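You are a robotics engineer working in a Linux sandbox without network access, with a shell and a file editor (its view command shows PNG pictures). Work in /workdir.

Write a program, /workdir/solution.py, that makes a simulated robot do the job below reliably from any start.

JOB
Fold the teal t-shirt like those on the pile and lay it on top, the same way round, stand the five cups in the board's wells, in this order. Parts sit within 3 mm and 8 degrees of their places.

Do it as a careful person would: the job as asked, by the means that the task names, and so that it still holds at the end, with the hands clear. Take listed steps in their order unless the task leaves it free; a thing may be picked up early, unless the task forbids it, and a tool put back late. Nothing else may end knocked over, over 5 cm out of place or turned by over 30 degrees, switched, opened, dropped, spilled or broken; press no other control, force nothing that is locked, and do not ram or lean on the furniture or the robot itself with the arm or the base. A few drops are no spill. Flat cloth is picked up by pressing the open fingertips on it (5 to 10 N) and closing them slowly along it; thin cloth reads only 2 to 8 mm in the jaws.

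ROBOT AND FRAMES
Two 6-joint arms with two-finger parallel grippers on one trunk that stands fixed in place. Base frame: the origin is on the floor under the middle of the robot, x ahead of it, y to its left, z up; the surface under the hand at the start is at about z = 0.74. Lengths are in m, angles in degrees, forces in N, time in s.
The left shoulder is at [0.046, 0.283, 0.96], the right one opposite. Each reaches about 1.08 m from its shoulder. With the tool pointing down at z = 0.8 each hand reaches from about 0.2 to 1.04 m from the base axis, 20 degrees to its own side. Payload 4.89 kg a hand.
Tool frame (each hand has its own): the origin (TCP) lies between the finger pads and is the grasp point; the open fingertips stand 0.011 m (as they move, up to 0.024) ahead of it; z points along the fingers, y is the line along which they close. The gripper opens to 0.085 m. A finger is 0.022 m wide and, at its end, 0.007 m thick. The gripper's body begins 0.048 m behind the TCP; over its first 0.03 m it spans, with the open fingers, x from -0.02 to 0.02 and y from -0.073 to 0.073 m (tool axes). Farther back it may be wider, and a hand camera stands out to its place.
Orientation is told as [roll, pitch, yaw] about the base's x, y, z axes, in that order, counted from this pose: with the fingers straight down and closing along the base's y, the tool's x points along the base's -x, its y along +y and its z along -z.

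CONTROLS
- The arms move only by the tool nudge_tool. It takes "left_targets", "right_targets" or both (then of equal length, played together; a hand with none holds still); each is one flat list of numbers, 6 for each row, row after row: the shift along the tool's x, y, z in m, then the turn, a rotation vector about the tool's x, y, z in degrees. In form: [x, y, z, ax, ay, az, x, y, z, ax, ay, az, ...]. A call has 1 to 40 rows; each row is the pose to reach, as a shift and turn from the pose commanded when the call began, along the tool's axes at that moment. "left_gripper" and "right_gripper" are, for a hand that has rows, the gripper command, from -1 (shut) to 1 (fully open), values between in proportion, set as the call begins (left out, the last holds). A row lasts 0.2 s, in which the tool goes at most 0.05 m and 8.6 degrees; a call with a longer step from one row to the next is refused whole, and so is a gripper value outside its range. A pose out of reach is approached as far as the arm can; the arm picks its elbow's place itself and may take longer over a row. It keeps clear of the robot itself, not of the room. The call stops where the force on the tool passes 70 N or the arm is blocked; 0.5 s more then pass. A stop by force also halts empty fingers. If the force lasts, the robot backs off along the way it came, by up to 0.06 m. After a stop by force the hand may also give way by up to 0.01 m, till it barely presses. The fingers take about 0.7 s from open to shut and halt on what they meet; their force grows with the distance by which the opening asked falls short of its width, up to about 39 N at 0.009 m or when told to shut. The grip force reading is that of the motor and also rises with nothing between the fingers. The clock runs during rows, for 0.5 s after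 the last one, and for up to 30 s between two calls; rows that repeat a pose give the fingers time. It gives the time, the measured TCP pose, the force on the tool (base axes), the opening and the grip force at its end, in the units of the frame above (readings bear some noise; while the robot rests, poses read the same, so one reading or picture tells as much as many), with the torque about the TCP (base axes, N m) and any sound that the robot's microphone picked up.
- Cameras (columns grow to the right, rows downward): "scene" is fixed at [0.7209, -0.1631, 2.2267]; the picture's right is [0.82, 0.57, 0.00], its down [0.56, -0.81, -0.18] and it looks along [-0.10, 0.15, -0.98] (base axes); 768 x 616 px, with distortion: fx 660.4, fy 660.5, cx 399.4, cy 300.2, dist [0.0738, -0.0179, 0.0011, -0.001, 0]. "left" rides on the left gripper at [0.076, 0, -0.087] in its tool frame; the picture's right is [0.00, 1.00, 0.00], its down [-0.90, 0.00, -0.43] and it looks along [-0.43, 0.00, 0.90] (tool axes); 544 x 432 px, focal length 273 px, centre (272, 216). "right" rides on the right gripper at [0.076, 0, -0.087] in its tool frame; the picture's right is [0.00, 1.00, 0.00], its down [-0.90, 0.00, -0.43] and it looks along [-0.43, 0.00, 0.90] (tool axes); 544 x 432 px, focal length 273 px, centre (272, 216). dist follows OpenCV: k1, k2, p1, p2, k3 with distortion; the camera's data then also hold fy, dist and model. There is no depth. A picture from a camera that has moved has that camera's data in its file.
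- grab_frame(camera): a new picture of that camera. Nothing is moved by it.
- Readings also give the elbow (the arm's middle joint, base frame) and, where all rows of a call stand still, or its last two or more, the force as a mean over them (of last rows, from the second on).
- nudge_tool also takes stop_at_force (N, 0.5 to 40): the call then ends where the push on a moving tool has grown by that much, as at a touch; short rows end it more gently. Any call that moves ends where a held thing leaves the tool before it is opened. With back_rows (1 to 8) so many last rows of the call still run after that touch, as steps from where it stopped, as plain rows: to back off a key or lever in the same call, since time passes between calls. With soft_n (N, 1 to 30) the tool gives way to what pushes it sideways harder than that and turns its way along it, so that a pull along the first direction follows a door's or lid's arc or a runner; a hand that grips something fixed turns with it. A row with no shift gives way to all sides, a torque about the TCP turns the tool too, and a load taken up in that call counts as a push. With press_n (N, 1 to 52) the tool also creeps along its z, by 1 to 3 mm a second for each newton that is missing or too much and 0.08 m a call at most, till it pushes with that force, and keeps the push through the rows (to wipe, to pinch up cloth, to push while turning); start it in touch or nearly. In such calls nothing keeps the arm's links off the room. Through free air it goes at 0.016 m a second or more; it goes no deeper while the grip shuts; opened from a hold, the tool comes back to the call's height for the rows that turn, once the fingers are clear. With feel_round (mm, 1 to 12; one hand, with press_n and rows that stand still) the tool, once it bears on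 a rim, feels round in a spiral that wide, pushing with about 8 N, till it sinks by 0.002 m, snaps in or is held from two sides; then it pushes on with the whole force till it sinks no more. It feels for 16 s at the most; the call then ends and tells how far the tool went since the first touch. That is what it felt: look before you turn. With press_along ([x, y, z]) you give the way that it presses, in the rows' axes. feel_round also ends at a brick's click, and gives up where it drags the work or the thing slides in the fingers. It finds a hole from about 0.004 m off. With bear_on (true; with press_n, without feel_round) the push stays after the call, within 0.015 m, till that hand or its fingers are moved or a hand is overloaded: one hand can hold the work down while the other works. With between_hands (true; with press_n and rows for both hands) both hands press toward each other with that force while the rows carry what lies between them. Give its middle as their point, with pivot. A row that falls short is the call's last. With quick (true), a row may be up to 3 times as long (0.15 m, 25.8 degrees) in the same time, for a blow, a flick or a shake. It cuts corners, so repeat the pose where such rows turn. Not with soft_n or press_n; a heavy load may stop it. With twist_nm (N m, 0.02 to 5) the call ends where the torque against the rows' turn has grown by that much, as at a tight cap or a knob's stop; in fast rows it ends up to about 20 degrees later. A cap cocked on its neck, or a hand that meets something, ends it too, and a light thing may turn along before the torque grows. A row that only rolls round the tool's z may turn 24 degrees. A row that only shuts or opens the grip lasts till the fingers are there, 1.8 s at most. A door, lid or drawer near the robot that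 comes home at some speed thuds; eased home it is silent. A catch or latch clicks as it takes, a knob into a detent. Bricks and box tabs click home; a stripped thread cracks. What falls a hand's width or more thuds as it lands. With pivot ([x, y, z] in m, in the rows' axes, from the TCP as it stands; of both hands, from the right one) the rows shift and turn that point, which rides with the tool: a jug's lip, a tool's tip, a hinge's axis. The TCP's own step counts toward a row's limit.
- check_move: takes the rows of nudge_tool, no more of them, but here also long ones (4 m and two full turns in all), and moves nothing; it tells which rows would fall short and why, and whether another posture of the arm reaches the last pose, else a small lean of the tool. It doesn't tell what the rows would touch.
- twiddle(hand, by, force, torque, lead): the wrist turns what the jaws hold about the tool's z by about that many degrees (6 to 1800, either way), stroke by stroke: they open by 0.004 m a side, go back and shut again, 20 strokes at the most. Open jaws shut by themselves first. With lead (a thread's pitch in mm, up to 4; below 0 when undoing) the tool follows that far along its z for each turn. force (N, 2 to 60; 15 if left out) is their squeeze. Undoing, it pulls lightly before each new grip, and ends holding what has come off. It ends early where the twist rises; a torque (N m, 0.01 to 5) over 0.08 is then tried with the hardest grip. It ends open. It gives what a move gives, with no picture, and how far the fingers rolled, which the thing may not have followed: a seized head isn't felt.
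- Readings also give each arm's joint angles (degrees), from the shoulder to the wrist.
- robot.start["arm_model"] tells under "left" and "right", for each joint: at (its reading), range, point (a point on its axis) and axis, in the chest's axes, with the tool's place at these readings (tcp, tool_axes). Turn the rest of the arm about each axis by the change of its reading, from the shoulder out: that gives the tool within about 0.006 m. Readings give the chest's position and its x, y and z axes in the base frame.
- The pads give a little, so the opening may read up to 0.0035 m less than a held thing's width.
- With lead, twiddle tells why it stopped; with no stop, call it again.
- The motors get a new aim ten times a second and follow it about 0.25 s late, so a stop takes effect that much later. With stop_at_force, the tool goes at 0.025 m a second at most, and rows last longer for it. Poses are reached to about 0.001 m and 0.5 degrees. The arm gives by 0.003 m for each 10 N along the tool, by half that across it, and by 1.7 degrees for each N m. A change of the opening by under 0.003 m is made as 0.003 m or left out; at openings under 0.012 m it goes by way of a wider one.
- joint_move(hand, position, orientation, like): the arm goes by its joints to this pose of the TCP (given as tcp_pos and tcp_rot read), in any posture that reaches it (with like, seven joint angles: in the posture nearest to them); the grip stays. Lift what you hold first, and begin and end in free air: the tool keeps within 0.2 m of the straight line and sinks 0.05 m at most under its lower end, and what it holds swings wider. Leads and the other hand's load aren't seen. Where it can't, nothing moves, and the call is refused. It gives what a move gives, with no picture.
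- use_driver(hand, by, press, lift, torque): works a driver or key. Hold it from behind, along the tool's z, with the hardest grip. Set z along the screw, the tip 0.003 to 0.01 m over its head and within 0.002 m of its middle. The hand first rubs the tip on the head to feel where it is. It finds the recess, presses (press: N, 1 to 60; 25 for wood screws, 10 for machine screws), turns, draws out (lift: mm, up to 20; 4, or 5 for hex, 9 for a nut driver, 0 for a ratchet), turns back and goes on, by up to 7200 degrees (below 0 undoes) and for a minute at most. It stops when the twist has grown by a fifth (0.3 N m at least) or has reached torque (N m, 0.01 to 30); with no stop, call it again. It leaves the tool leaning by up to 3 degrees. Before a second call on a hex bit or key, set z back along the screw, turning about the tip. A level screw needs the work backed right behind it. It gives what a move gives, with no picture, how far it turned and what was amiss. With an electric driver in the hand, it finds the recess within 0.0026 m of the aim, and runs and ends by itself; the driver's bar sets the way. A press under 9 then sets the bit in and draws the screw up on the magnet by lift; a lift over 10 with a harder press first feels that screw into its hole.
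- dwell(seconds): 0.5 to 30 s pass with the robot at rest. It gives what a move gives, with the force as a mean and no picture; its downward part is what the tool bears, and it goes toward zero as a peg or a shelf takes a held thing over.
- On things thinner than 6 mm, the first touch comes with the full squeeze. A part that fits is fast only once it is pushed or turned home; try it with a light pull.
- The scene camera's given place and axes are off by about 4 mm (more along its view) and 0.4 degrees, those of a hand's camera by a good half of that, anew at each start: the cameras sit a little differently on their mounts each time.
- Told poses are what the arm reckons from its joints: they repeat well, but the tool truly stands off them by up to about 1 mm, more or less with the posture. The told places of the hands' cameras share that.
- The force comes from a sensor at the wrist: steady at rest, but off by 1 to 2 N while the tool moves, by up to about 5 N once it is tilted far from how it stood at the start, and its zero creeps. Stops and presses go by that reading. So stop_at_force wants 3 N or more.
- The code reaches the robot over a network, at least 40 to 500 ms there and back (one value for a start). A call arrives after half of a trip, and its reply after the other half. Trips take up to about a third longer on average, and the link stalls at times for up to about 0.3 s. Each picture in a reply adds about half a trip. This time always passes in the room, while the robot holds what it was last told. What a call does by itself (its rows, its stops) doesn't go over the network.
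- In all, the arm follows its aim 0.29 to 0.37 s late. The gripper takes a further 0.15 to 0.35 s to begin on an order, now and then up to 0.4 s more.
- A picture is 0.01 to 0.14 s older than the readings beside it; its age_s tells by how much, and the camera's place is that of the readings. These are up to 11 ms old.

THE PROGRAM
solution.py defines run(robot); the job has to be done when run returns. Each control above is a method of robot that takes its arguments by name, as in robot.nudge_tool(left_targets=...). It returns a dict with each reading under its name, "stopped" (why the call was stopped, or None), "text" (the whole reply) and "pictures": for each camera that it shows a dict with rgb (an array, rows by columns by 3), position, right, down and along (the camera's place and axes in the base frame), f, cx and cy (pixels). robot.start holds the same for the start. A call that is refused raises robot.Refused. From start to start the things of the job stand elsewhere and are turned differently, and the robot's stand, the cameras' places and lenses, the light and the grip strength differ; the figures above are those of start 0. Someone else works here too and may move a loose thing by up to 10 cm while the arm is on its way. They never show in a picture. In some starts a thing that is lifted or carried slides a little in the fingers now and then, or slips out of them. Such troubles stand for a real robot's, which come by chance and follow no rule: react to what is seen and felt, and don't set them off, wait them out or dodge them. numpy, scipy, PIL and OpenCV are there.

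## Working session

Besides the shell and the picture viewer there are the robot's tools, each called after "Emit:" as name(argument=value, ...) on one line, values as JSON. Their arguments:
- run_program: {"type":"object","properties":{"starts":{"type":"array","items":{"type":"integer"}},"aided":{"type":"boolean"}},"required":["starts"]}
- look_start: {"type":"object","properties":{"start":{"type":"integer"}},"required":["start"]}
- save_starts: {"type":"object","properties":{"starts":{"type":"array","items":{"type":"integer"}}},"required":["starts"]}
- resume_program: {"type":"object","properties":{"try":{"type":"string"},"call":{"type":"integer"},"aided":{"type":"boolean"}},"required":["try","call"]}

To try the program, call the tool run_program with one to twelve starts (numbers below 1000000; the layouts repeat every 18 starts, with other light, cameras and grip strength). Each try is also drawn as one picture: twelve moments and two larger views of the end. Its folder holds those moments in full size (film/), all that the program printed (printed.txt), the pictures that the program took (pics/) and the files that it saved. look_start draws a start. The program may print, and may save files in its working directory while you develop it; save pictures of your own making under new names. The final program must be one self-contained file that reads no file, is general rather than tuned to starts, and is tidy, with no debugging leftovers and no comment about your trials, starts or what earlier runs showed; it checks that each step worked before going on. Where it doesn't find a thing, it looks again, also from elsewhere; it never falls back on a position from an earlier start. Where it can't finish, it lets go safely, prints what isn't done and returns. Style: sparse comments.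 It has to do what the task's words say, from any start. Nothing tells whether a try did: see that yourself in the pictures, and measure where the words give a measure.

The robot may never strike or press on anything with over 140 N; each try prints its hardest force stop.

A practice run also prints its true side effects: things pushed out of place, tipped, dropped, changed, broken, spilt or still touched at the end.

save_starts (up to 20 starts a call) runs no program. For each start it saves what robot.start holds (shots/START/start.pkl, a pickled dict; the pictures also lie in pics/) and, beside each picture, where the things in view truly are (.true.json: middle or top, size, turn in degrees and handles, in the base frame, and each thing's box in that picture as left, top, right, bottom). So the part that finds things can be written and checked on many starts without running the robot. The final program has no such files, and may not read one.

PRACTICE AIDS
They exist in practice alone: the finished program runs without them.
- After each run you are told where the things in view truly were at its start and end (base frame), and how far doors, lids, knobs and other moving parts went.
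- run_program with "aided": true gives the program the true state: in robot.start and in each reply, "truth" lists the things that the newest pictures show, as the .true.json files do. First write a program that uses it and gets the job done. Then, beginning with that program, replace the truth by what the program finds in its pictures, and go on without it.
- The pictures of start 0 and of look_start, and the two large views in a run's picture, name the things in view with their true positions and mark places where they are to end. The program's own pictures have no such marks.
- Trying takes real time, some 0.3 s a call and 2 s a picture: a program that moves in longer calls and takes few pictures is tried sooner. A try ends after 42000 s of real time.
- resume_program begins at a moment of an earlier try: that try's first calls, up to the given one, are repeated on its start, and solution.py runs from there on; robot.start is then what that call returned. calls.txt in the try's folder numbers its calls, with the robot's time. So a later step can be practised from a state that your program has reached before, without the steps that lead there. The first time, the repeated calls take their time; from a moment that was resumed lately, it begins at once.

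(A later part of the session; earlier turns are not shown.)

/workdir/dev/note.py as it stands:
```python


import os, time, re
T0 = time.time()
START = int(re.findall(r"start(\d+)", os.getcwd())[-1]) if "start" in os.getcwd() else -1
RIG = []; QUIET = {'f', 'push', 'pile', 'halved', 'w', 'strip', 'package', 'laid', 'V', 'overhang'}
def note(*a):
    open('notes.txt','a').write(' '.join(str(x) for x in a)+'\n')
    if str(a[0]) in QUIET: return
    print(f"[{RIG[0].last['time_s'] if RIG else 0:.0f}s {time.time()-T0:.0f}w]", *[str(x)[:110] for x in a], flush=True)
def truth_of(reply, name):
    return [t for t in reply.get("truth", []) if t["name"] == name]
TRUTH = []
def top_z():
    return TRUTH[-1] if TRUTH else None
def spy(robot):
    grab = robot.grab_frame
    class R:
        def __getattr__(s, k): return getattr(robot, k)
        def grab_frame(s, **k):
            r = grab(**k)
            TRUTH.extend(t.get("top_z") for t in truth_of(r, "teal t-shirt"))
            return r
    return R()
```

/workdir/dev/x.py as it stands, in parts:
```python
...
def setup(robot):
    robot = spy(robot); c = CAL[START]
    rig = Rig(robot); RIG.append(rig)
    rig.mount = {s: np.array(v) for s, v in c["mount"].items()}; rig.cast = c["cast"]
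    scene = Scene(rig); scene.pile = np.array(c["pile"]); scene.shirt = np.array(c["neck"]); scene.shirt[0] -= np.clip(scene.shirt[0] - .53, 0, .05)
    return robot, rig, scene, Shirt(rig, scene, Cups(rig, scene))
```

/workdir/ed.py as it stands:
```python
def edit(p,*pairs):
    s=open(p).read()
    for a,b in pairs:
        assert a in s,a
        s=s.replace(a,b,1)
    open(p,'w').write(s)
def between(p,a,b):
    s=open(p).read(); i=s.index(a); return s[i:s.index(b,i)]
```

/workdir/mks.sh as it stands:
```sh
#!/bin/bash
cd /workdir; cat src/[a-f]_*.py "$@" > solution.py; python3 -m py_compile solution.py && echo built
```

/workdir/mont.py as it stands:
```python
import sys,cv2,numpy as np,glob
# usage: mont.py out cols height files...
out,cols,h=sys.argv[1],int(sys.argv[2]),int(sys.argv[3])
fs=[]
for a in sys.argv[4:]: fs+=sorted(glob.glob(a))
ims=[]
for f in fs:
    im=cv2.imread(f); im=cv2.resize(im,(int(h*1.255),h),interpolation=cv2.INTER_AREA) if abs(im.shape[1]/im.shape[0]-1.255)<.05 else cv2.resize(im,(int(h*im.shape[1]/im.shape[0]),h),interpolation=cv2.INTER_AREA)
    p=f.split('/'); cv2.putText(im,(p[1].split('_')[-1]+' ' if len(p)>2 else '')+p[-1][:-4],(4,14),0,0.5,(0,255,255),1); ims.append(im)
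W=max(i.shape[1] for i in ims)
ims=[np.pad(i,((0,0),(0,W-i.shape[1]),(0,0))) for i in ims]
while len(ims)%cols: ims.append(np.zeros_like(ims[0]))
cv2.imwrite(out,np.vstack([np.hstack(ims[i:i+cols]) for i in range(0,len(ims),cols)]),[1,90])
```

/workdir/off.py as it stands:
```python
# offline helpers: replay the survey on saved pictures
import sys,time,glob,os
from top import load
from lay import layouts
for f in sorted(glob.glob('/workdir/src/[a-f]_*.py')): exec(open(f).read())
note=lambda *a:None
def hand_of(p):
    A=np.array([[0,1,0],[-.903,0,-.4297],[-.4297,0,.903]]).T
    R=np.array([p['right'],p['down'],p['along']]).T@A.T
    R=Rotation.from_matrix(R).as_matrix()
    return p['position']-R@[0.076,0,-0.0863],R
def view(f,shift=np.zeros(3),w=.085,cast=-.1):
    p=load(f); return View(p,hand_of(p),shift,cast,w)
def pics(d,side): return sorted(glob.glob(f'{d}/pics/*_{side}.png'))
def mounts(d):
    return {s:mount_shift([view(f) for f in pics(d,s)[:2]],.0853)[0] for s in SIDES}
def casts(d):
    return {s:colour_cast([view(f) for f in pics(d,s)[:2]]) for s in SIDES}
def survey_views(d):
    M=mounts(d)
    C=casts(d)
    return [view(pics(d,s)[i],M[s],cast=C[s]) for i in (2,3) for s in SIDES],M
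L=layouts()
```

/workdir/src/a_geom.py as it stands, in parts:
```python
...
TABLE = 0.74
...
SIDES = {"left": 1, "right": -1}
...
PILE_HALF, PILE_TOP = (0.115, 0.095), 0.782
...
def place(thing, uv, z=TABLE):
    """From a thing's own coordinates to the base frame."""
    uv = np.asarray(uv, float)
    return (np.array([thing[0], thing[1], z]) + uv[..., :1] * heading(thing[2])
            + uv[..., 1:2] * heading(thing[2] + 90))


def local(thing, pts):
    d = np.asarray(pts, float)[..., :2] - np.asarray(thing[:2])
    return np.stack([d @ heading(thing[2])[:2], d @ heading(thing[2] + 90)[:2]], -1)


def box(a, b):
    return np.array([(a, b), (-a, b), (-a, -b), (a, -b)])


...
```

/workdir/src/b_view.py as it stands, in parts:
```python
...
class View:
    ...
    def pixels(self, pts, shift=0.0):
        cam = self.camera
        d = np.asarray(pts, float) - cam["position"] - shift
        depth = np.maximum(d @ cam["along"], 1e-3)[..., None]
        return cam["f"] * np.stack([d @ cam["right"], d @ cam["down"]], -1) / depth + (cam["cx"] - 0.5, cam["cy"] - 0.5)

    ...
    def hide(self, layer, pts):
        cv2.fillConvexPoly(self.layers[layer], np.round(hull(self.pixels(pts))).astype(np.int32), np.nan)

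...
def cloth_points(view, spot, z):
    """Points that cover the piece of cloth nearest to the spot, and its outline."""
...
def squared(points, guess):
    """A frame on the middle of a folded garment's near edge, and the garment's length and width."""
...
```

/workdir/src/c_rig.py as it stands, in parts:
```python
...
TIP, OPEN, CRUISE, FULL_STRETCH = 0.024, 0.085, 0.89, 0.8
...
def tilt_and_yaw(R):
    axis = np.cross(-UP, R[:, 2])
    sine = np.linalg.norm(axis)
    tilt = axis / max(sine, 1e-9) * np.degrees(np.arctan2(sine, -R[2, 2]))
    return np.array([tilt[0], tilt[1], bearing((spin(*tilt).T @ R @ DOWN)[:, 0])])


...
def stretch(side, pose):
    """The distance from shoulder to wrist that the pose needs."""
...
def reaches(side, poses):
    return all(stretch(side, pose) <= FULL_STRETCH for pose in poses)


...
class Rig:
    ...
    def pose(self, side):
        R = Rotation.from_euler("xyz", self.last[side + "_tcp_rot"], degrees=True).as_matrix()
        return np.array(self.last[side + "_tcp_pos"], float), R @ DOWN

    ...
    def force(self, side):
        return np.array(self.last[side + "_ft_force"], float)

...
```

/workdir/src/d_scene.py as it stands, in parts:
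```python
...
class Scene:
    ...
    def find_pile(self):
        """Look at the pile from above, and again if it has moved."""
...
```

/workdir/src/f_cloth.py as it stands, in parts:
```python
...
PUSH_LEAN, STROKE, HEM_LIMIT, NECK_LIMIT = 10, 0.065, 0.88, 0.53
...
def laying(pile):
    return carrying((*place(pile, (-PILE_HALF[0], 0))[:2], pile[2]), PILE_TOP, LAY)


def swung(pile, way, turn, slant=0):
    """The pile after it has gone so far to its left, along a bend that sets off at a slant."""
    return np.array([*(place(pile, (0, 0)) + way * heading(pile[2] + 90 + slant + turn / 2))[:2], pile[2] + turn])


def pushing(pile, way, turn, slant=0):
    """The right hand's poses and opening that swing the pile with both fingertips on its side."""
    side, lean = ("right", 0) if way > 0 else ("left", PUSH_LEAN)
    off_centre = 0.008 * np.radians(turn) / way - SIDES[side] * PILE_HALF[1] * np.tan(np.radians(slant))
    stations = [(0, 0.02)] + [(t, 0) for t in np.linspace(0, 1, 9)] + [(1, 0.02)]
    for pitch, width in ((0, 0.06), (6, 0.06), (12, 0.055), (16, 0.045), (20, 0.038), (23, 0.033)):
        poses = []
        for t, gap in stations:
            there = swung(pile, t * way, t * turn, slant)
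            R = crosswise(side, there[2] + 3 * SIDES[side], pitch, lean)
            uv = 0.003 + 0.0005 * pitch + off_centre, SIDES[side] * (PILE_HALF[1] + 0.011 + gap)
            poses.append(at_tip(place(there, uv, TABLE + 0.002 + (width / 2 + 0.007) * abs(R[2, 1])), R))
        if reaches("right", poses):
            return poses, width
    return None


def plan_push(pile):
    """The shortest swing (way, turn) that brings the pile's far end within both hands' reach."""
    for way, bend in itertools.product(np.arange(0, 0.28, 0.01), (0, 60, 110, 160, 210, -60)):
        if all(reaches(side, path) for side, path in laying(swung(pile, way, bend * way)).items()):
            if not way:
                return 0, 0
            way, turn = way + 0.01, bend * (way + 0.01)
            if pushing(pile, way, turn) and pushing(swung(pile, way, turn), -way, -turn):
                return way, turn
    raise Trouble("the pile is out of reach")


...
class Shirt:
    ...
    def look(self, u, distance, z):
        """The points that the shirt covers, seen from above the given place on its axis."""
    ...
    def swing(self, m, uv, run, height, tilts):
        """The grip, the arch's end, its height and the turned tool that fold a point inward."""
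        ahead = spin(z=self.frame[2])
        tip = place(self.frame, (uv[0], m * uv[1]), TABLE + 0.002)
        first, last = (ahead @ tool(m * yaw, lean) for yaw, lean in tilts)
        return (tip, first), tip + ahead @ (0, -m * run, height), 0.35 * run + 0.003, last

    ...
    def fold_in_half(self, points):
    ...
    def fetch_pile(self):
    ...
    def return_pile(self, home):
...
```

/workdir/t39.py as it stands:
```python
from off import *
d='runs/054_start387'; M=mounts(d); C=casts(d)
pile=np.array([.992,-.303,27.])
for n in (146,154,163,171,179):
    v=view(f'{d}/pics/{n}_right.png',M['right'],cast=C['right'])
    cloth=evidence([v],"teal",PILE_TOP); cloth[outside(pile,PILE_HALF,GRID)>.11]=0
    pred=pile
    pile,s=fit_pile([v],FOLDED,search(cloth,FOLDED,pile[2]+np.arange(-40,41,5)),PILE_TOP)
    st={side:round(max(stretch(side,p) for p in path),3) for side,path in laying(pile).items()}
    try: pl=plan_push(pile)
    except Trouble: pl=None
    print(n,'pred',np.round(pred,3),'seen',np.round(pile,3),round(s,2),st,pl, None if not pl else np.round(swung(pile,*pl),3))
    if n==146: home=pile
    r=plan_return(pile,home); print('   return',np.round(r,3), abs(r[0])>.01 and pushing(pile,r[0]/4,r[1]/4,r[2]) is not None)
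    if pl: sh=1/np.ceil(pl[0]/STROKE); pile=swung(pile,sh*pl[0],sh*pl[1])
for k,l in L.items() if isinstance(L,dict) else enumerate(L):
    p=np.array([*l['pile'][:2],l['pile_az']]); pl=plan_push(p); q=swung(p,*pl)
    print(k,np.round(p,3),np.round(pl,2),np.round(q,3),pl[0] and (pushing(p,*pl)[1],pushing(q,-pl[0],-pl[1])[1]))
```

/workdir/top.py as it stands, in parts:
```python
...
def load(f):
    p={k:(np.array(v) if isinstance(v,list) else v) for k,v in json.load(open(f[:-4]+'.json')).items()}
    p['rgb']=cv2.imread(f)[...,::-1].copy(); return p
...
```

Emit:
resume_program(try="054_start387", call=120, aided=true)

```text
start 387: the program ran to its end; ended at 252 s after 44 calls; force stops 0; side effects: prize pile was pushed out of place; picture: runs/055_start387/film.png
truly, at the start (base frame, m): teal t-shirt middle [0.834, 0.0, 0.742], its own corners (two of the hem, then the upper outer ends) [[1.066, 0.166, 0.742], [1.065, -0.167, 0.742], [0.719, -0.253, 0.743], [0.719, 0.252, 0.743]], the middle of its top edge [0.631, 0.0, 0.742], 100% lying open; prize board middle [0.77, 0.364, 0.75], turned -82.0 degrees; prize cup middle [0.691, -0.348, 0.771], turned -95.0 degrees; prize cup middle [0.765, -0.346, 0.771], turned -140.0 degrees; prize cup middle [0.632, -0.304, 0.771], turned 161.0 degrees; prize cup middle [0.656, -0.508, 0.771], turned -165.0 degrees; prize cup middle [0.712, -0.452, 0.771], turned 139.0 degrees; folded teal t-shirt middle [0.992, -0.303, 0.771], turned -63.0 degrees; folded teal t-shirt middle [0.99, -0.311, 0.75], turned -65.0 degrees
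truly, at the end (base frame, m): teal t-shirt middle [0.814, 0.044, 0.754], its own corners (two of the hem, then the upper outer ends) [[0.853, 0.054, 0.749], [0.861, 0.029, 0.75], [0.882, 0.017, 0.756], [0.871, 0.06, 0.761]], the middle of its top edge [0.898, 0.027, 0.776], 25% lying open; prize board middle [0.77, 0.364, 0.75], turned -82.0 degrees; prize cup middle [0.691, -0.348, 0.771], turned -95.0 degrees; prize cup middle [0.632, -0.304, 0.771], turned 161.0 degrees; folded teal t-shirt middle [0.975, -0.172, 0.771], turned -80.0 degrees; folded teal t-shirt middle [0.97, -0.177, 0.75], turned -82.0 degrees
[{'centre': [0.992, -0.303, 0.771], 'size': [0.189, 0.229, 0.021], 'yaw': -63.0, 'tilt': 0, 'foot_top_z': [0.761, 0.781]}, {'centre': [0.99, -0.311, 0.75], 'size': [0.189, 0.229, 0.021], 'yaw': -65.0, 'tilt': 0, 'foot_top_z': [0.74, 0.761]}]
[ 0.987 -0.307 27.945] (np.float64(0.14), np.float64(-8.4))
   err [0. 0. 1.] [-0.1 -0.   0.2] F [ 0.9 -1.1  0.1] T [0.06 0.08 0.03] None 0.777
   err [0. 0. 0.] [-0.2 -0.1  0.2] F [ 1.6 -1.3  0.3] T [0.04 0.19 0.06] None 0.766
   err [ 0. -0.  0.] [-0.1 -0.2  0.3] F [ 0.8 -1.7  0.5] T [0.12 0.1  0.06] None 0.757
   err [0. 0. 0.] [-0.1 -0.   0.3] F [0.4 0.  0.2] T [-0.02  0.08  0.  ] None 0.765
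[{'centre': [0.98, -0.258, 0.771], 'size': [0.189, 0.229, 0.021], 'yaw': -71.0, 'tilt': 0, 'foot_top_z': [0.761, 0.781]}, {'centre': [0.977, -0.265, 0.75], 'size': [0.189, 0.229, 0.021], 'yaw': -74.0, 'tilt': 0, 'foot_top_z': [0.74, 0.761]}]
[ 0.975 -0.261 19.196] (np.float64(0.09999999999999999), np.float64(0.0))
   err [-1.  0.  0.] [-0.  -0.   0.1] F [-0.4 -1.  -0.3] T [ 0.03 -0.13  0.01] None 0.781
   err [ 1. -0.  1.] [-0.  -0.   0.1] F [ 0.3 -2.3  1.7] T [0.09 0.01 0.06] None 0.776
   err [1. 0. 0.] [-0.  -0.   0.1] F [ 0.6 -1.  -0.2] T [0.04 0.06 0.03] None 0.772
   err [0. 0. 1.] [0.1 0.  0.1] F [ 0.   0.3 -0.3] T [-0.05 -0.01 -0.02] None 0.776
[{'centre': [0.978, -0.207, 0.771], 'size': [0.189, 0.229, 0.021], 'yaw': -79.0, 'tilt': 0, 'foot_top_z': [0.761, 0.782]}, {'centre': [0.974, -0.214, 0.75], 'size': [0.189, 0.229, 0.021], 'yaw': -82.0, 'tilt': 0, 'foot_top_z': [0.74, 0.761]}]
[ 0.972 -0.21  10.847] (np.float64(0.06999999999999999), np.float64(4.199999999999999))
   err [ 0. -0. -0.] [-0.2 -0.  -0.5] F [ 0.3 -1.3  0.9] T [0.03 0.05 0.03] None 0.793
   err [-0. -0.  0.] [-0.3 -0.  -0.2] F [-0.2 -0.7 -0.3] T [ 0.04 -0.05  0.01] None 0.794
   err [ 0. -0. -0.] [-0.3 -0.1 -0.4] F [-0.3 -0.6  0.8] T [-0.01 -0.05  0.  ] None 0.794
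   err [-0. -1. -0.] [-0.2  0.1  0.1] F [ 0.   0.2 -0.7] T [-0.02 -0.02 -0.02] None 0.796
[{'centre': [0.975, -0.172, 0.771], 'size': [0.189, 0.229, 0.021], 'yaw': -80.0, 'tilt': 0, 'foot_top_z': [0.761, 0.782]}, {'centre': [0.97, -0.177, 0.75], 'size': [0.189, 0.229, 0.021], 'yaw': -82.0, 'tilt': 0, 'foot_top_z': [0.74, 0.761]}]
```

```bash
cd /workdir && ls runs/055_start387/pics/*.png | tr '\n' ' ' | sed 's/runs.055_start387.pics.//g'; python3 mont.py v/m.jpg 4 330 $(ls runs/055_start387/pics/*_right.png | tail -16 | sed -n '2p;3p;4p;5p;7p;8p;9p;10p')
```

```text
147_right.png 149_right.png 155_right.png 157_right.png 160_right.png 162_right.png 165_right.png 171_right.png 173_right.png 175_right.png 177_right.png 181_right.png 186_right.png 188_right.png 191_right.png 193_right.png 196_right.png 
```

View /workdir/v/m.jpg

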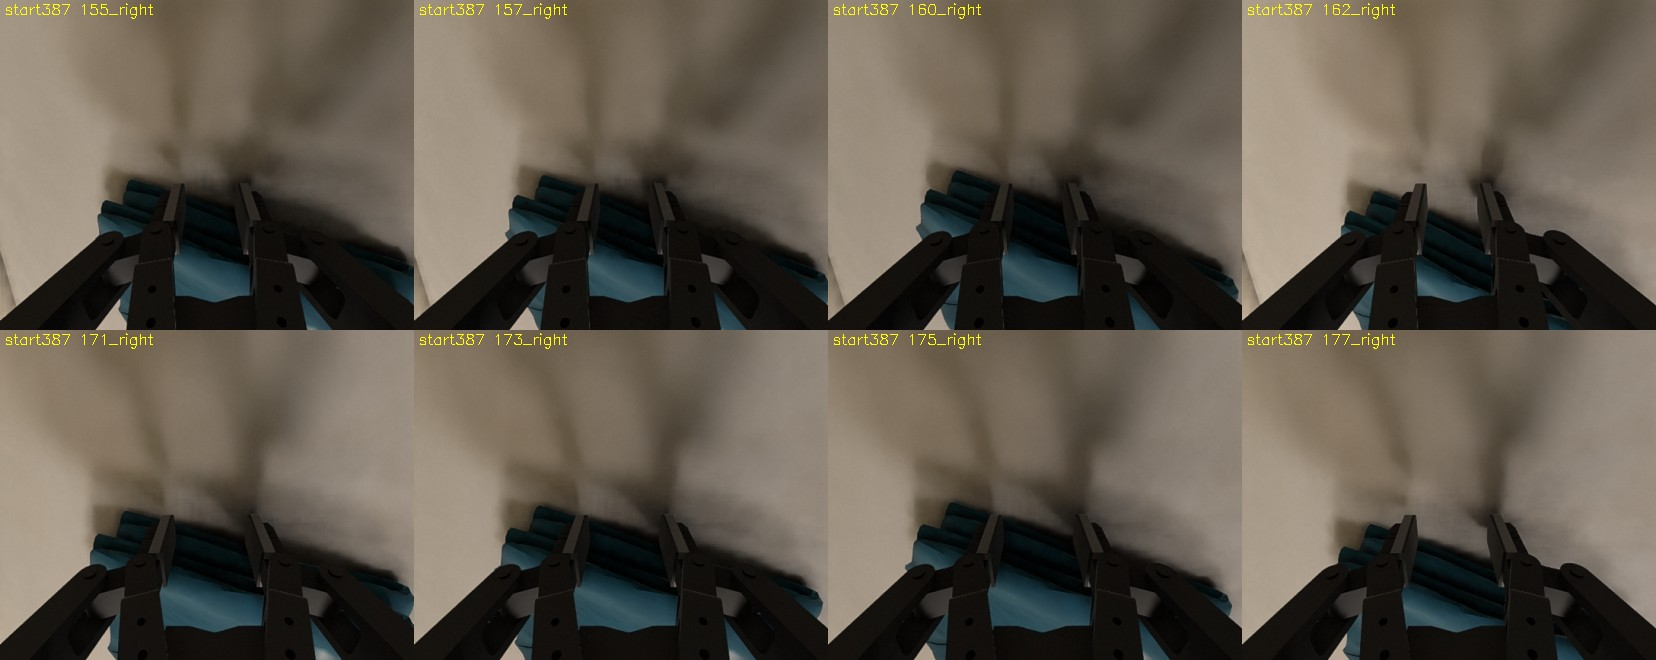

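```bash
cd /workdir && python3 - <<'E'
from ed import edit
edit('src/f_cloth.py',
("""    for pitch, width in ((0, 0.06), (6, 0.06), (12, 0.055), (16, 0.045), (20, 0.038), (23, 0.033)):
        poses = []
""","""    for pitch in range(0, 34, 3):
        width, poses = min(0.06, rise / np.sin(np.radians(max(pitch, 1))) - 0.007), []
"""),
("""    side, lean = ("right", 0) if way > 0 else ("left", PUSH_LEAN)
""","""    # The far fingertip may rise only so much and still meet the same layer as the near one.
    side, lean, rise, touch = ("right", 0, 0.01, 0.005) if way > 0 else ("left", PUSH_LEAN, 0.015, 0.028)
"""),
("uv = 0.003 + 0.0005 * pitch + off_centre,","uv = 0.003 + touch * np.tan(np.radians(pitch)) + off_centre,"),
("""    for way, bend in itertools.product(np.arange(0, 0.28, 0.01), (0, 60, 110, 160, 210, -60)):
        if all(reaches(side, path) for side, path in laying(swung(pile, way, bend * way)).items()):
            if not way:
                return 0, 0
            way, turn = way + 0.01, bend * (way + 0.01)
            if pushing(pile, way, turn) and pushing(swung(pile, way, turn), -way, -turn):
                return way, turn
""","""    def short(there):
        return max(stretch(side, pose) for side, path in laying(there).items() for pose in path) - FULL_STRETCH

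    if short(pile) < 0.003:
        return 0, 0
    for way, bend in itertools.product(np.arange(0.02, 0.29, 0.01), (0, 60, 110, 160, 210, -60)):
        turn, there = bend * way, swung(pile, way, bend * way)
        if short(there) < -0.006 and pushing(pile, way, turn) and pushing(there, -way, -turn):
            return way, turn
"""))
E
python3 t39.py | sed 's/np.float64//g'
cat > dev/t_push.py <<'E'
def run(robot):
    robot, rig, scene, shirt = setup(robot)
    QUIET.clear()
    scene.find_pile(); home = scene.pile
    shirt.fetch_pile()
    shirt.return_pile(home)
E
./mks.sh dev/note.py dev/x.py dev/t_push.py
```

```text
146 pred [ 0.992 -0.303 27.   ] seen [ 0.987 -0.307 27.961] 0.67 {'left': (0.915), 'right': (0.811)} ((0.13999999999999999), (0.0)) [ 0.921 -0.184 27.961]
   return [ 0. -0.  0.] False
154 pred [ 0.965 -0.266 27.961] seen [ 0.976 -0.262 19.499] 0.7 {'left': (0.873), 'right': (0.779)} ((0.09999999999999999), (0.0)) [ 0.942 -0.167 19.499]
   return [ -0.045   9.45  -12.   ] True
163 pred [ 0.959 -0.214 19.499] seen [ 0.973 -0.211 11.269] 0.69 {'left': (0.843), 'right': (0.756)} ((0.06), (12.6)) [ 0.955 -0.154 23.869]
   return [ -0.095  17.1   -12.   ] True
171 pred [ 0.955 -0.154 23.869] seen [ 0.97  -0.176 10.921] 0.67 {'left': (0.821), 'right': (0.754)} ((0.039999999999999994), (2.3999999999999995)) [ 0.962 -0.136 13.321]
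   return [ -0.135  16.2   -12.   ] True
179 pred [ 0.962 -0.136 13.321] seen [ 0.967 -0.136  9.384] 0.69 {'left': (0.801), 'right': (0.752)} (0, 0) [ 0.967 -0.136  9.384]
   return [ -0.17  20.4  -12.  ] True
0 [ 0.87  -0.241 12.   ] [0 0] [ 0.87  -0.241 12.   ] 0
1 [ 0.807 -0.363 13.   ] [0.03 0.  ] [ 0.8   -0.334 13.   ] (0.06, 0.06)
2 [ 0.974 -0.354  4.   ] [ 0.17 27.2 ] [ 0.923 -0.192 31.2  ] ((0.031637033051562735), 0.06)
3 [ 0.817 -0.274  1.   ] [0 0] [ 0.817 -0.274  1.   ] 0
4 [ 0.803 -0.157  0.   ] [0 0] [ 0.803 -0.157  0.   ] 0
5 [ 0.822 -0.303 -8.   ] [0 0] [ 0.822 -0.303 -8.   ] 0
6 [ 0.954 -0.358  4.   ] [ 0.16 17.6 ] [ 0.919 -0.202 21.6  ] (0.06, 0.06)
7 [ 0.928 -0.238  1.   ] [0.05 5.5 ] [ 0.925 -0.188  6.5  ] (0.06, 0.06)
8 [ 0.909 -0.338 13.   ] [0.09 5.4 ] [ 0.885 -0.251 18.4  ] (0.06, 0.06)
9 [ 0.992 -0.303 27.   ] [0.14 0.  ] [ 0.928 -0.178 27.   ] ((0.01758593335574238), 0.06)
10 [ 0.963 -0.337  8.   ] [0.15 9.  ] [ 0.931 -0.191 17.   ] (0.06, 0.06)
11 [ 0.823 -0.224  0.   ] [0 0] [ 0.823 -0.224  0.   ] 0
12 [ 0.887 -0.34  -8.   ] [ 0.09 18.9 ] [ 0.885 -0.25  10.9  ] (0.06, 0.06)
13 [ 0.806 -0.279 26.   ] [0 0] [ 0.806 -0.279 26.   ] 0
14 [  0.948  -0.406 -19.   ] [ 0.23 48.3 ] [ 0.927 -0.177 29.3  ] ((0.031637033051562735), (0.02987890003361357))
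15 [ 0.896 -0.373 20.   ] [0.11 0.  ] [ 0.858 -0.27  20.   ] (0.06, 0.06)
16 [ 0.847 -0.281  4.   ] [0 0] [ 0.847 -0.281  4.   ] 0
17 [ 0.81  -0.392  9.   ] [0.06 0.  ] [ 0.801 -0.333  9.   ] (0.06, 0.06)
built/workdir/t39.py:15: RuntimeWarning: divide by zero encountered in scalar divide
  if pl: sh=1/np.ceil(pl[0]/STROKE); pile=swung(pile,sh*pl[0],sh*pl[1])
/workdir/t39.py:15: RuntimeWarning: invalid value encountered in scalar multiply
  if pl: sh=1/np.ceil(pl[0]/STROKE); pile=swung(pile,sh*pl[0],sh*pl[1])
```

Emit:
resume_program(try="054_start387", call=120, aided=true)

```text
start 387: the program ran to its end; ended at 296 s after 44 calls; force stops 0; side effects: none; picture: runs/056_start387/film.png
truly, at the start (base frame, m): teal t-shirt middle [0.834, 0.0, 0.742], its own corners (two of the hem, then the upper outer ends) [[1.066, 0.166, 0.742], [1.065, -0.167, 0.742], [0.719, -0.253, 0.743], [0.719, 0.252, 0.743]], the middle of its top edge [0.631, 0.0, 0.742], 100% lying open; prize board middle [0.77, 0.364, 0.75], turned -82.0 degrees; prize cup middle [0.691, -0.348, 0.771], turned -95.0 degrees; prize cup middle [0.765, -0.346, 0.771], turned -140.0 degrees; prize cup middle [0.632, -0.304, 0.771], turned 161.0 degrees; prize cup middle [0.656, -0.508, 0.771], turned -165.0 degrees; prize cup middle [0.712, -0.452, 0.771], turned 139.0 degrees; folded teal t-shirt middle [0.992, -0.303, 0.771], turned -63.0 degrees; folded teal t-shirt middle [0.99, -0.311, 0.75], turned -65.0 degrees
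truly, at the end (base frame, m): teal t-shirt middle [0.814, 0.044, 0.754], its own corners (two of the hem, then the upper outer ends) [[0.853, 0.054, 0.749], [0.861, 0.029, 0.75], [0.882, 0.017, 0.756], [0.871, 0.06, 0.761]], the middle of its top edge [0.898, 0.027, 0.776], 25% lying open; prize board middle [0.77, 0.364, 0.75], turned -82.0 degrees; prize cup middle [0.691, -0.348, 0.771], turned -95.0 degrees; prize cup middle [0.765, -0.346, 0.771], turned -140.0 degrees; prize cup middle [0.632, -0.304, 0.771], turned 161.0 degrees; prize cup middle [0.656, -0.508, 0.771], turned -165.0 degrees; prize cup middle [0.712, -0.452, 0.771], turned 139.0 degrees; folded teal t-shirt middle [0.997, -0.294, 0.771], turned -59.0 degrees; folded teal t-shirt middle [0.993, -0.295, 0.75], turned -61.0 degrees
[206s 11w] push 0.13 0 0 0.02090428109625336 None [ 0.956 -0.25  28.097]
[210s 14w] pile [ 0.961 -0.246 26.384]
[222s 22w] push 0.07 0 0 0.031637033051562735 None [ 0.945 -0.215 26.384]
[226s 25w] pile [ 0.942 -0.215 28.747]
[238s 33w] push 0.03 0 0 0.04109734344744131 None [ 0.927 -0.189 28.747]
[241s 36w] pile [ 0.929 -0.187 27.529]
[255s 58w] push -0.135 0 0 0.06 None [ 0.95  -0.227 27.529]
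[260s 62w] pile [ 0.948 -0.219 28.816]
[275s 72w] push -0.095 0 -6 0.06 None [ 0.966 -0.262 28.816]
[278s 75w] pile [ 0.968 -0.255 31.065]
[292s 84w] push -0.055 -3 -6 0.06 None [ 0.99  -0.305 27.765]
[296s 86w] pile [ 0.994 -0.297 31.483]
```

```bash
cd /workdir && python3 - <<'E'
from ed import edit
edit('src/f_cloth.py',
("""    for way, bend in itertools.product(np.arange(0.02, 0.29, 0.01), (0, 60, 110, 160, 210, -60)):
        turn, there = bend * way, swung(pile, way, bend * way)
""","""    swings = [(way, bend * way) for way in np.arange(0.02, 0.29, 0.01) for bend in (0, 60, 110, 160, 210, -60)]
    for way, turn in sorted(swings, key=lambda swing: swing[0] + abs(swing[1]) / 400):
        there = swung(pile, way, turn)
"""))
E
python3 t39.py 2>/dev/null | sed 's/np.float64//g' | tail -18 | grep -v '\[0 0\]' | cut -c1-100
python3 - <<'E'
from off import *
for n in (385,376):
    d=f'runs/054_start{n}'
    calls=[l.split() for l in open(d+'/calls.txt') if 'grab' in l]
    for f,c in list(zip(sorted(glob.glob(d+'/pics/*.png'))[3:],calls))[14:34]:
        h=hand_of(load(f)); print(n,f.split('/')[-1][:5],c[0],c[1],np.round(h[0],3),np.round(tilt_and_yaw(h[1])))
E
```

```text
1 [ 0.807 -0.363 13.   ] [0.03 0.  ] [ 0.8   -0.334 13.   ] (0.06, 0.06)
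2 [ 0.974 -0.354  4.   ] [ 0.19 11.4 ] [ 0.942 -0.167 15.4  ] ((0.05692453221499661), 0.06)
6 [ 0.954 -0.358  4.   ] [ 0.17 10.2 ] [ 0.927 -0.19  14.2  ] (0.06, 0.06)
7 [ 0.928 -0.238  1.   ] [0.05 5.5 ] [ 0.925 -0.188  6.5  ] (0.06, 0.06)
8 [ 0.909 -0.338 13.   ] [0.1 0. ] [ 0.887 -0.241 13.   ] (0.06, 0.06)
9 [ 0.992 -0.303 27.   ] [0.14 0.  ] [ 0.928 -0.178 27.   ] ((0.01758593335574238), 0.06)
10 [ 0.963 -0.337  8.   ] [0.17 0.  ] [ 0.939 -0.169  8.   ] (0.06, 0.06)
12 [ 0.887 -0.34  -8.   ] [ 0.09 18.9 ] [ 0.885 -0.25  10.9  ] (0.06, 0.06)
14 [  0.948  -0.406 -19.   ] [ 0.24 38.4 ] [ 0.947 -0.166 19.4  ] ((0.031637033051562735), (0.029878
15 [ 0.896 -0.373 20.   ] [0.11 0.  ] [ 0.858 -0.27  20.   ] (0.06, 0.06)
17 [ 0.81  -0.392  9.   ] [0.06 0.  ] [ 0.801 -0.333  9.   ] (0.06, 0.06)
385 072_l 58 95.1 [0.709 0.112 1.219] [-1. -4. -2.]
385 076_r 61 99.5 [ 0.678 -0.119  0.841] [ 0.  0. -3.]
385 089_l 71 119.7 [0.708 0.113 1.218] [-0. -4. -2.]
385 093_r 74 125.5 [0.653 0.243 0.843] [ 12. -37.  18.]
385 094_l 75 125.8 [0.991 0.248 0.843] [ -2. -33.  -4.]
385 106_l 85 147.1 [0.706 0.104 1.22 ] [-0. -4. -1.]
385 110_l 88 153.5 [ 0.652 -0.031  0.843] [-12. -37. -18.]
385 111_r 89 153.8 [ 0.991 -0.031  0.842] [  8. -36.  13.]
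385 123_l 99 171.4 [0.708 0.111 1.219] [ 0. -4.  1.]
385 126_l 102 175.6 [0.594 0.181 0.845] [-20.  -5. -90.]
385 127_r 103 176.0 [0.599 0.033 0.845] [20. -5. 92.]
385 140_l 114 196.1 [0.642 0.107 1.225] [-0.  5.  1.]
385 142_r 116 198.6 [ 0.889 -0.244  1.042] [-0. -7. -1.]
385 150_r 123 216.7 [ 0.87  -0.195  1.04 ] [  1. -10.   6.]
385 154_r 126 220.2 [ 0.727 -0.309  0.853] [ 0.  0. 32.]
385 168_l 138 243.9 [0.761 0.09  1.045] [-0.  5.  3.]
385 171_l 141 248.7 [0.686 0.146 0.851] [-30. -16. -93.]
385 172_r 142 249.1 [0.692 0.031 0.852] [ 31. -14.  96.]
385 186_r 154 272.2 [ 0.884 -0.196  1.043] [ 1. -7.  8.]
385 194_r 161 290.2 [ 0.887 -0.241  1.043] [ 0. -7.  2.]
376 065_l 53 78.9 [ 0.606 -0.138  0.844] [-12. -37. -17.]
376 066_r 54 79.0 [ 0.945 -0.123  0.843] [  2. -33.   4.]
376 078_l 64 97.8 [0.658 0.018 1.219] [-0. -4.  1.]
376 082_l 67 101.5 [0.545 0.087 0.845] [-20.  -6. -88.]
376 083_r 68 101.6 [ 0.552 -0.061  0.845] [20. -4. 94.]
376 098_l 80 121.6 [0.623 0.016 1.224] [-0.  2.  3.]
376 100_r 82 124.8 [ 0.843 -0.283  1.044] [-0. -1.  5.]
376 102_l 84 127.5 [0.745 0.005 1.047] [-1.  2.  9.]
376 106_l 87 132.0 [0.683 0.055 0.852] [-28. -19. -86.]
376 107_r 88 132.1 [ 0.701 -0.057  0.851] [ 32. -10. 103.]
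376 124_r 102 155.1 [ 0.841 -0.282  1.045] [ 0. -1.  5.]
376 126_l 104 157.2 [0.788 0.455 0.938] [-3. 11. 20.]
376 129_r 107 160.6 [ 0.658 -0.305  0.854] [-0. -0. 32.]
376 144_l 120 185.3 [0.767 0.338 0.854] [ -0.   0. -70.]
376 149_l 124 189.6 [ 0.581 -0.045  0.854] [-0.  0. 30.]
376 157_l 131 203.0 [0.773 0.339 0.801] [ -0.  -0. -70.]
376 166_l 139 215.4 [0.787 0.456 0.941] [-4. 10. 19.]
376 169_r 142 218.8 [ 0.578 -0.416  0.854] [ -0.  -0. -37.]
376 184_l 155 244.8 [0.75  0.386 0.854] [ -0.  -0. -70.]
376 189_l 159 248.9 [ 0.581 -0.045  0.854] [ -0.   0. -36.]
```

```bash
cd /workdir && python3 - <<'E'
from ed import edit
edit('src/f_cloth.py',("swing[0] + abs(swing[1]) / 400","swing[0] + (swing[1] / 170) ** 2"))
E
python3 t39.py 2>/dev/null | sed 's/np.float64//g' | tail -18 | grep -v '\[0 0\]' | cut -c1-70; sed -n 99,114p runs/054_start385/calls.txt | tr '\n' ';'; echo; sed -n 64,80p runs/054_start376/calls.txt | tr '\n' ';'; cd runs/054_start385; ls pics/1[2-4]*.png | tr '\n' ' '; cd ../..; python3 mont.py v/m.jpg 4 330 runs/054_start385/pics/{123_left,126_left,127_right,140_left}.png  runs/054_start376/pics/{078_left,082_left,083_right,098_left}.png
```

```text
1 [ 0.807 -0.363 13.   ] [0.03 0.  ] [ 0.8   -0.334 13.   ] (0.06, 0.0
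2 [ 0.974 -0.354  4.   ] [ 0.18 19.8 ] [ 0.931 -0.179 23.8  ] ((0.0569
6 [ 0.954 -0.358  4.   ] [ 0.16 17.6 ] [ 0.919 -0.202 21.6  ] (0.06, 0
7 [ 0.928 -0.238  1.   ] [0.05 5.5 ] [ 0.925 -0.188  6.5  ] (0.06, 0.0
8 [ 0.909 -0.338 13.   ] [0.09 5.4 ] [ 0.885 -0.251 18.4  ] (0.06, 0.0
9 [ 0.992 -0.303 27.   ] [0.14 0.  ] [ 0.928 -0.178 27.   ] ((0.017585
10 [ 0.963 -0.337  8.   ] [0.15 9.  ] [ 0.931 -0.191 17.   ] (0.06, 0.
12 [ 0.887 -0.34  -8.   ] [ 0.09 18.9 ] [ 0.885 -0.25  10.9  ] (0.06, 
14 [  0.948  -0.406 -19.   ] [ 0.24 38.4 ] [ 0.947 -0.166 19.4  ] ((0.
15 [ 0.896 -0.373 20.   ] [0.11 0.  ] [ 0.858 -0.27  20.   ] (0.06, 0.
17 [ 0.81  -0.392  9.   ] [0.06 0.  ] [ 0.801 -0.333  9.   ] (0.06, 0.
99 171.4 s grab_frame;100 174.1 s nudge_tool;101 175.4 s nudge_tool;102 175.6 s grab_frame;103 176.0 s grab_frame;104 177.4 s nudge_tool;105 178.4 s nudge_tool;106 179.9 s nudge_tool;107 182.4 s nudge_tool;108 184.1 s nudge_tool;109 188.4 s nudge_tool;110 190.1 s nudge_tool;111 191.8 s nudge_tool;112 193.2 s nudge_tool;113 195.9 s nudge_tool;114 196.1 s grab_frame;
64 97.8 s grab_frame;65 100.4 s nudge_tool;66 101.5 s nudge_tool;67 101.5 s grab_frame;68 101.6 s grab_frame;69 102.8 s nudge_tool;70 103.7 s nudge_tool;71 105.0 s nudge_tool;72 106.4 s nudge_tool;73 109.5 s nudge_tool;74 111.0 s nudge_tool;75 114.9 s nudge_tool;76 116.5 s nudge_tool;77 118.0 s nudge_tool;78 119.3 s nudge_tool;79 121.5 s nudge_tool;80 121.6 s grab_frame;pics/123_left.png pics/126_left.png pics/127_right.png pics/140_left.png pics/142_right.png 
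```

View /workdir/v/m.jpg

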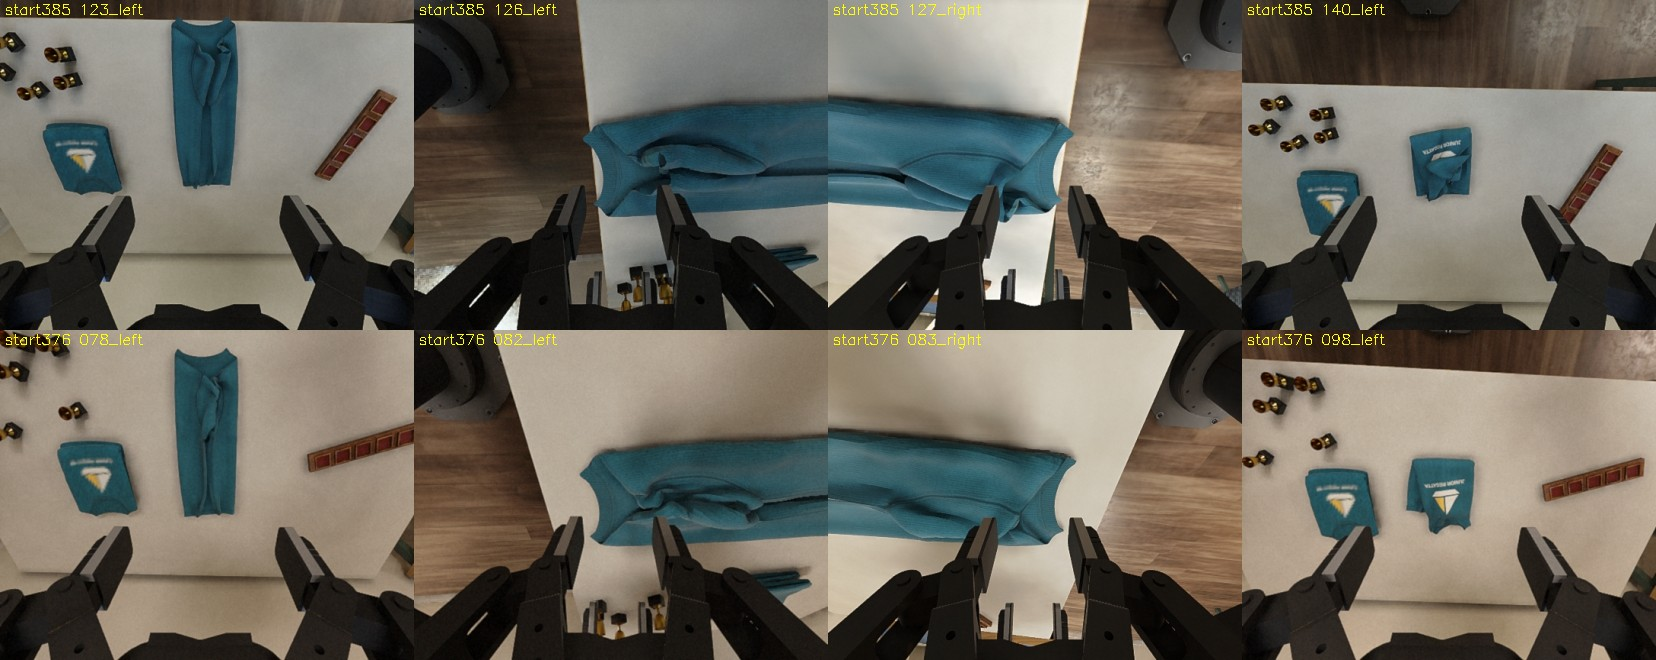

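```bash
cd /workdir && cat > rep8.py <<'E'
# strip (red outline) over package in the strip's frame
from off import *
cells=[]; S=.0016
for d in sys.argv[1:]:
    P=[(f,load(f)) for f in pics(d,'left')]; M=mounts(d); C=casts(d)
    def aim(p):
        a=p['along']-0.257*p['down']; return p['position']+a*(0.75-p['position'][2])/a[2]
    num=lambda f:int(f.split('/')[-1][:3]); l=L[int(d.split('start')[1])%18]
    ON=lambda p:abs(aim(p)[1]-l['neck'][1]-.04)<.1
    big=[(f,p) for f,p in P if p['position'][2]>1.0 and num(f)>11 and .6>np.linalg.norm(aim(p)-p['position'])>.555 and ON(p)][-2:]
    try:
        f,p=big[0]; v=view(f,M['left'],cast=C['left']); c=aim(p); pile=(*l['pile'][:2],l['pile_az'])
        v.hide("teal",[place(pile,box(*np.add(PILE_HALF,.004)),h) for h in (TABLE,PILE_TOP)])
        pts,rim=cloth_points(v,c,TABLE+.004); fr,ln,w=squared(pts,(c[0]-.19,c[1],0))
    except Exception as e: continue
    if ln<.3: continue
    tow=max(0,place(fr,(ln,0))[0]-HEM_LIMIT)
    US=np.arange(.5,-.03,-S); VS=np.arange(.115,-.115,-S); out=[]
    for (f,p),t,z in zip(big,(0,tow),(.744,.75)):
        v=view(f,M['left']); px=v.pixels(place(fr,np.stack(np.meshgrid(US-t,VS,indexing='ij'),-1),z)).astype(np.float32)
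        im=cv2.remap(p['rgb'][...,::-1].copy(),px[...,0],px[...,1],cv2.INTER_CUBIC)
        g=im.astype(float); m=(g[...,1]>g[...,2]*1.2); im=np.clip(g*125/np.median(g[...,1][m]),0,255).astype(np.uint8)
        uv=local(fr,rim)
        if z==.75: cv2.polylines(im,[np.stack([(.115-uv[:,1])/S,(.5-uv[:,0])/S],1).astype(np.int32)],1,(0,0,255),1)
        for vv in (-.066,0,.066): im[::4,int((.115-vv)/S)]=(0,255,255)
        out.append(im)
    row=np.hstack(out); cv2.putText(row,d.split('start')[-1]+f' {fr[2]:.1f} {tow:.2f}',(4,14),0,.5,(255,0,0),1); cells.append(row)
while len(cells)%6: cells.append(cells[0]*0)
cv2.imwrite('v/m.jpg',np.vstack([np.hstack(cells[i:i+6]) for i in range(0,len(cells),6)]),[1,88])
E
python3 rep8.py runs/054_* runs/052_start10{45,51,55,57,60} runs/053_start9025
cat > dev/t_half.py <<'E'
def run(robot):
    robot, rig, scene, shirt = setup(robot)
    QUIET.clear()
    send = rig.send
    def send2(rows, grip, settled, options):
        r = send(rows, grip, settled, options)
        if rig.pose("left")[0][2] < .85: print(grip, list(options), [(rig.width(s), np.round(rig.force(s), 1).tolist(), round(rig.pose(s)[0][2], 4)) for s in SIDES], r)
        if grip == 0:
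            for s in SIDES: robot.grab_frame(camera=s)
        return r
    rig.send = send2
    shirt.frame = np.array([0.575, 0.108, 1.])
    shirt.fold_in_half(shirt.look(0.19, 0.58, TABLE + 0.004))
E
./mks.sh dev/note.py dev/x.py dev/t_half.py
```

```text
built
```

View /workdir/v/m.jpg

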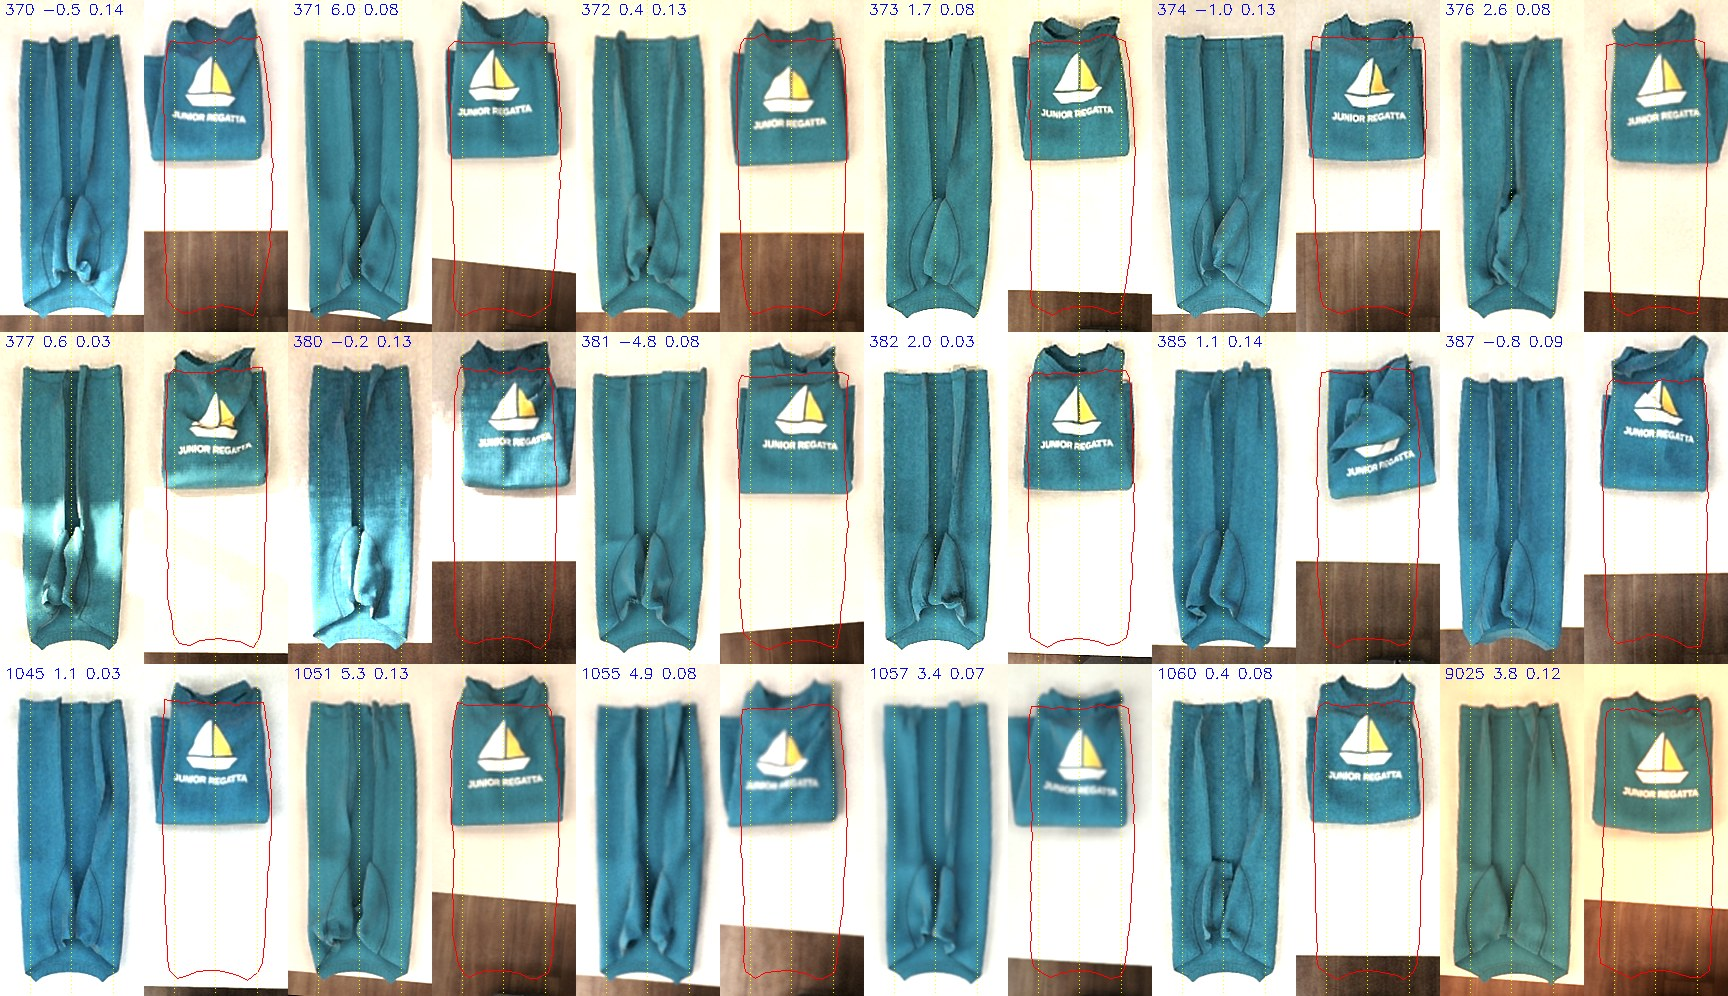

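Emit:
resume_program(try="054_start385", call=99, aided=true)

```text
start 385: the program ran to its end; ended at 199 s after 19 calls; force stops 1, the hardest at 70 N; side effects: none; picture: runs/057_start385/film.png
truly, at the start (base frame, m): teal t-shirt middle [0.834, 0.1, 0.742], its own corners (two of the hem, then the upper outer ends) [[1.066, 0.266, 0.742], [1.065, -0.067, 0.742], [0.719, -0.153, 0.743], [0.719, 0.352, 0.743]], the middle of its top edge [0.631, 0.1, 0.742], 100% lying open; prize board middle [0.853, 0.529, 0.75], turned 69.0 degrees; prize cup middle [0.701, -0.217, 0.771], turned -168.0 degrees; prize cup middle [0.623, -0.328, 0.771], turned -61.0 degrees; prize cup middle [0.726, -0.307, 0.771], turned -147.0 degrees; prize cup middle [0.68, -0.151, 0.771], turned 133.0 degrees; prize cup middle [0.646, -0.216, 0.771], turned -173.0 degrees; folded teal t-shirt middle [0.928, -0.238, 0.771], turned -89.0 degrees; folded teal t-shirt middle [0.923, -0.244, 0.75], turned -91.0 degrees
truly, at the end (base frame, m): teal t-shirt middle [0.794, 0.115, 0.755], its own corners (two of the hem, then the upper outer ends) [[0.867, 0.148, 0.75], [0.878, 0.107, 0.753], [0.843, 0.097, 0.773], [0.847, 0.126, 0.774]], the middle of its top edge [0.905, 0.118, 0.761], 25% lying open; prize board middle [0.853, 0.529, 0.75], turned 69.0 degrees; prize cup middle [0.701, -0.217, 0.771], turned -168.0 degrees; prize cup middle [0.623, -0.328, 0.771], turned -61.0 degrees; prize cup middle [0.726, -0.307, 0.771], turned -147.0 degrees; prize cup middle [0.685, -0.375, 0.771], turned 133.0 degrees; prize cup middle [0.646, -0.216, 0.771], turned -173.0 degrees
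[173s 713w] strip [0.578 0.105 1.012] 0.438 0.166 0.78
None [] [(0.0445, [0.1, 0.1, -0.3], np.float64(0.8454)), (0.0439, [0.2, 0.0, 0.3], np.float64(0.8458))] None
None [] [(0.0445, [0.2, 0.7, -0.5], np.float64(0.7791)), (0.0439, [-0.4, 0.1, 0.1], np.float64(0.7793))] None
None ['press_n', 'press_along'] [(0.0445, [0.0, 0.2, 0.0], np.float64(0.7676)), (0.0445, [0.7, 0.1, 0.9], np.float64(0.7676))] None
None ['press_n', 'press_along'] [(0.0452, [-2.9, 0.1, 8.2], np.float64(0.7625)), (0.0449, [-2.1, -1.2, 8.1], np.float64(0.7659))] None
0 ['press_n', 'press_along'] [(0.0283, [-17.7, 2.7, 6.1], np.float64(0.7645)), (0.0023, [0.3, -0.4, 2.4], np.float64(0.7671))] stopped in row 1 (right hand): the force on the tool passed its limit at 70 N (the readings are from after the stop); the commanded pose is now the measured one
None [] [(0.0032, [1.0, 0.0, -0.9], np.float64(0.7755)), (0.0023, [0.6, 0.3, 0.2], np.float64(0.7784))] None
None [] [(0.0032, [0.0, 0.3, -0.5], np.float64(0.7825)), (0.0023, [0.4, 0.5, 1.5], np.float64(0.7842))] None
[190s 820w] halved [0.0032, 0.0023] None
0.022 [] [(0.022, [0.5, 0.2, -0.9], np.float64(0.7825)), (0.0224, [0.7, 0.2, 1.4], np.float64(0.7843))] None
None [] [(0.022, [0.0, 0.0, -0.7], np.float64(0.7824)), (0.0224, [0.2, 0.4, 0.3], np.float64(0.7842))] None
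[198s 866w] strip [ 0.693  0.116 -2.518] 0.227 0.187 0.785
```

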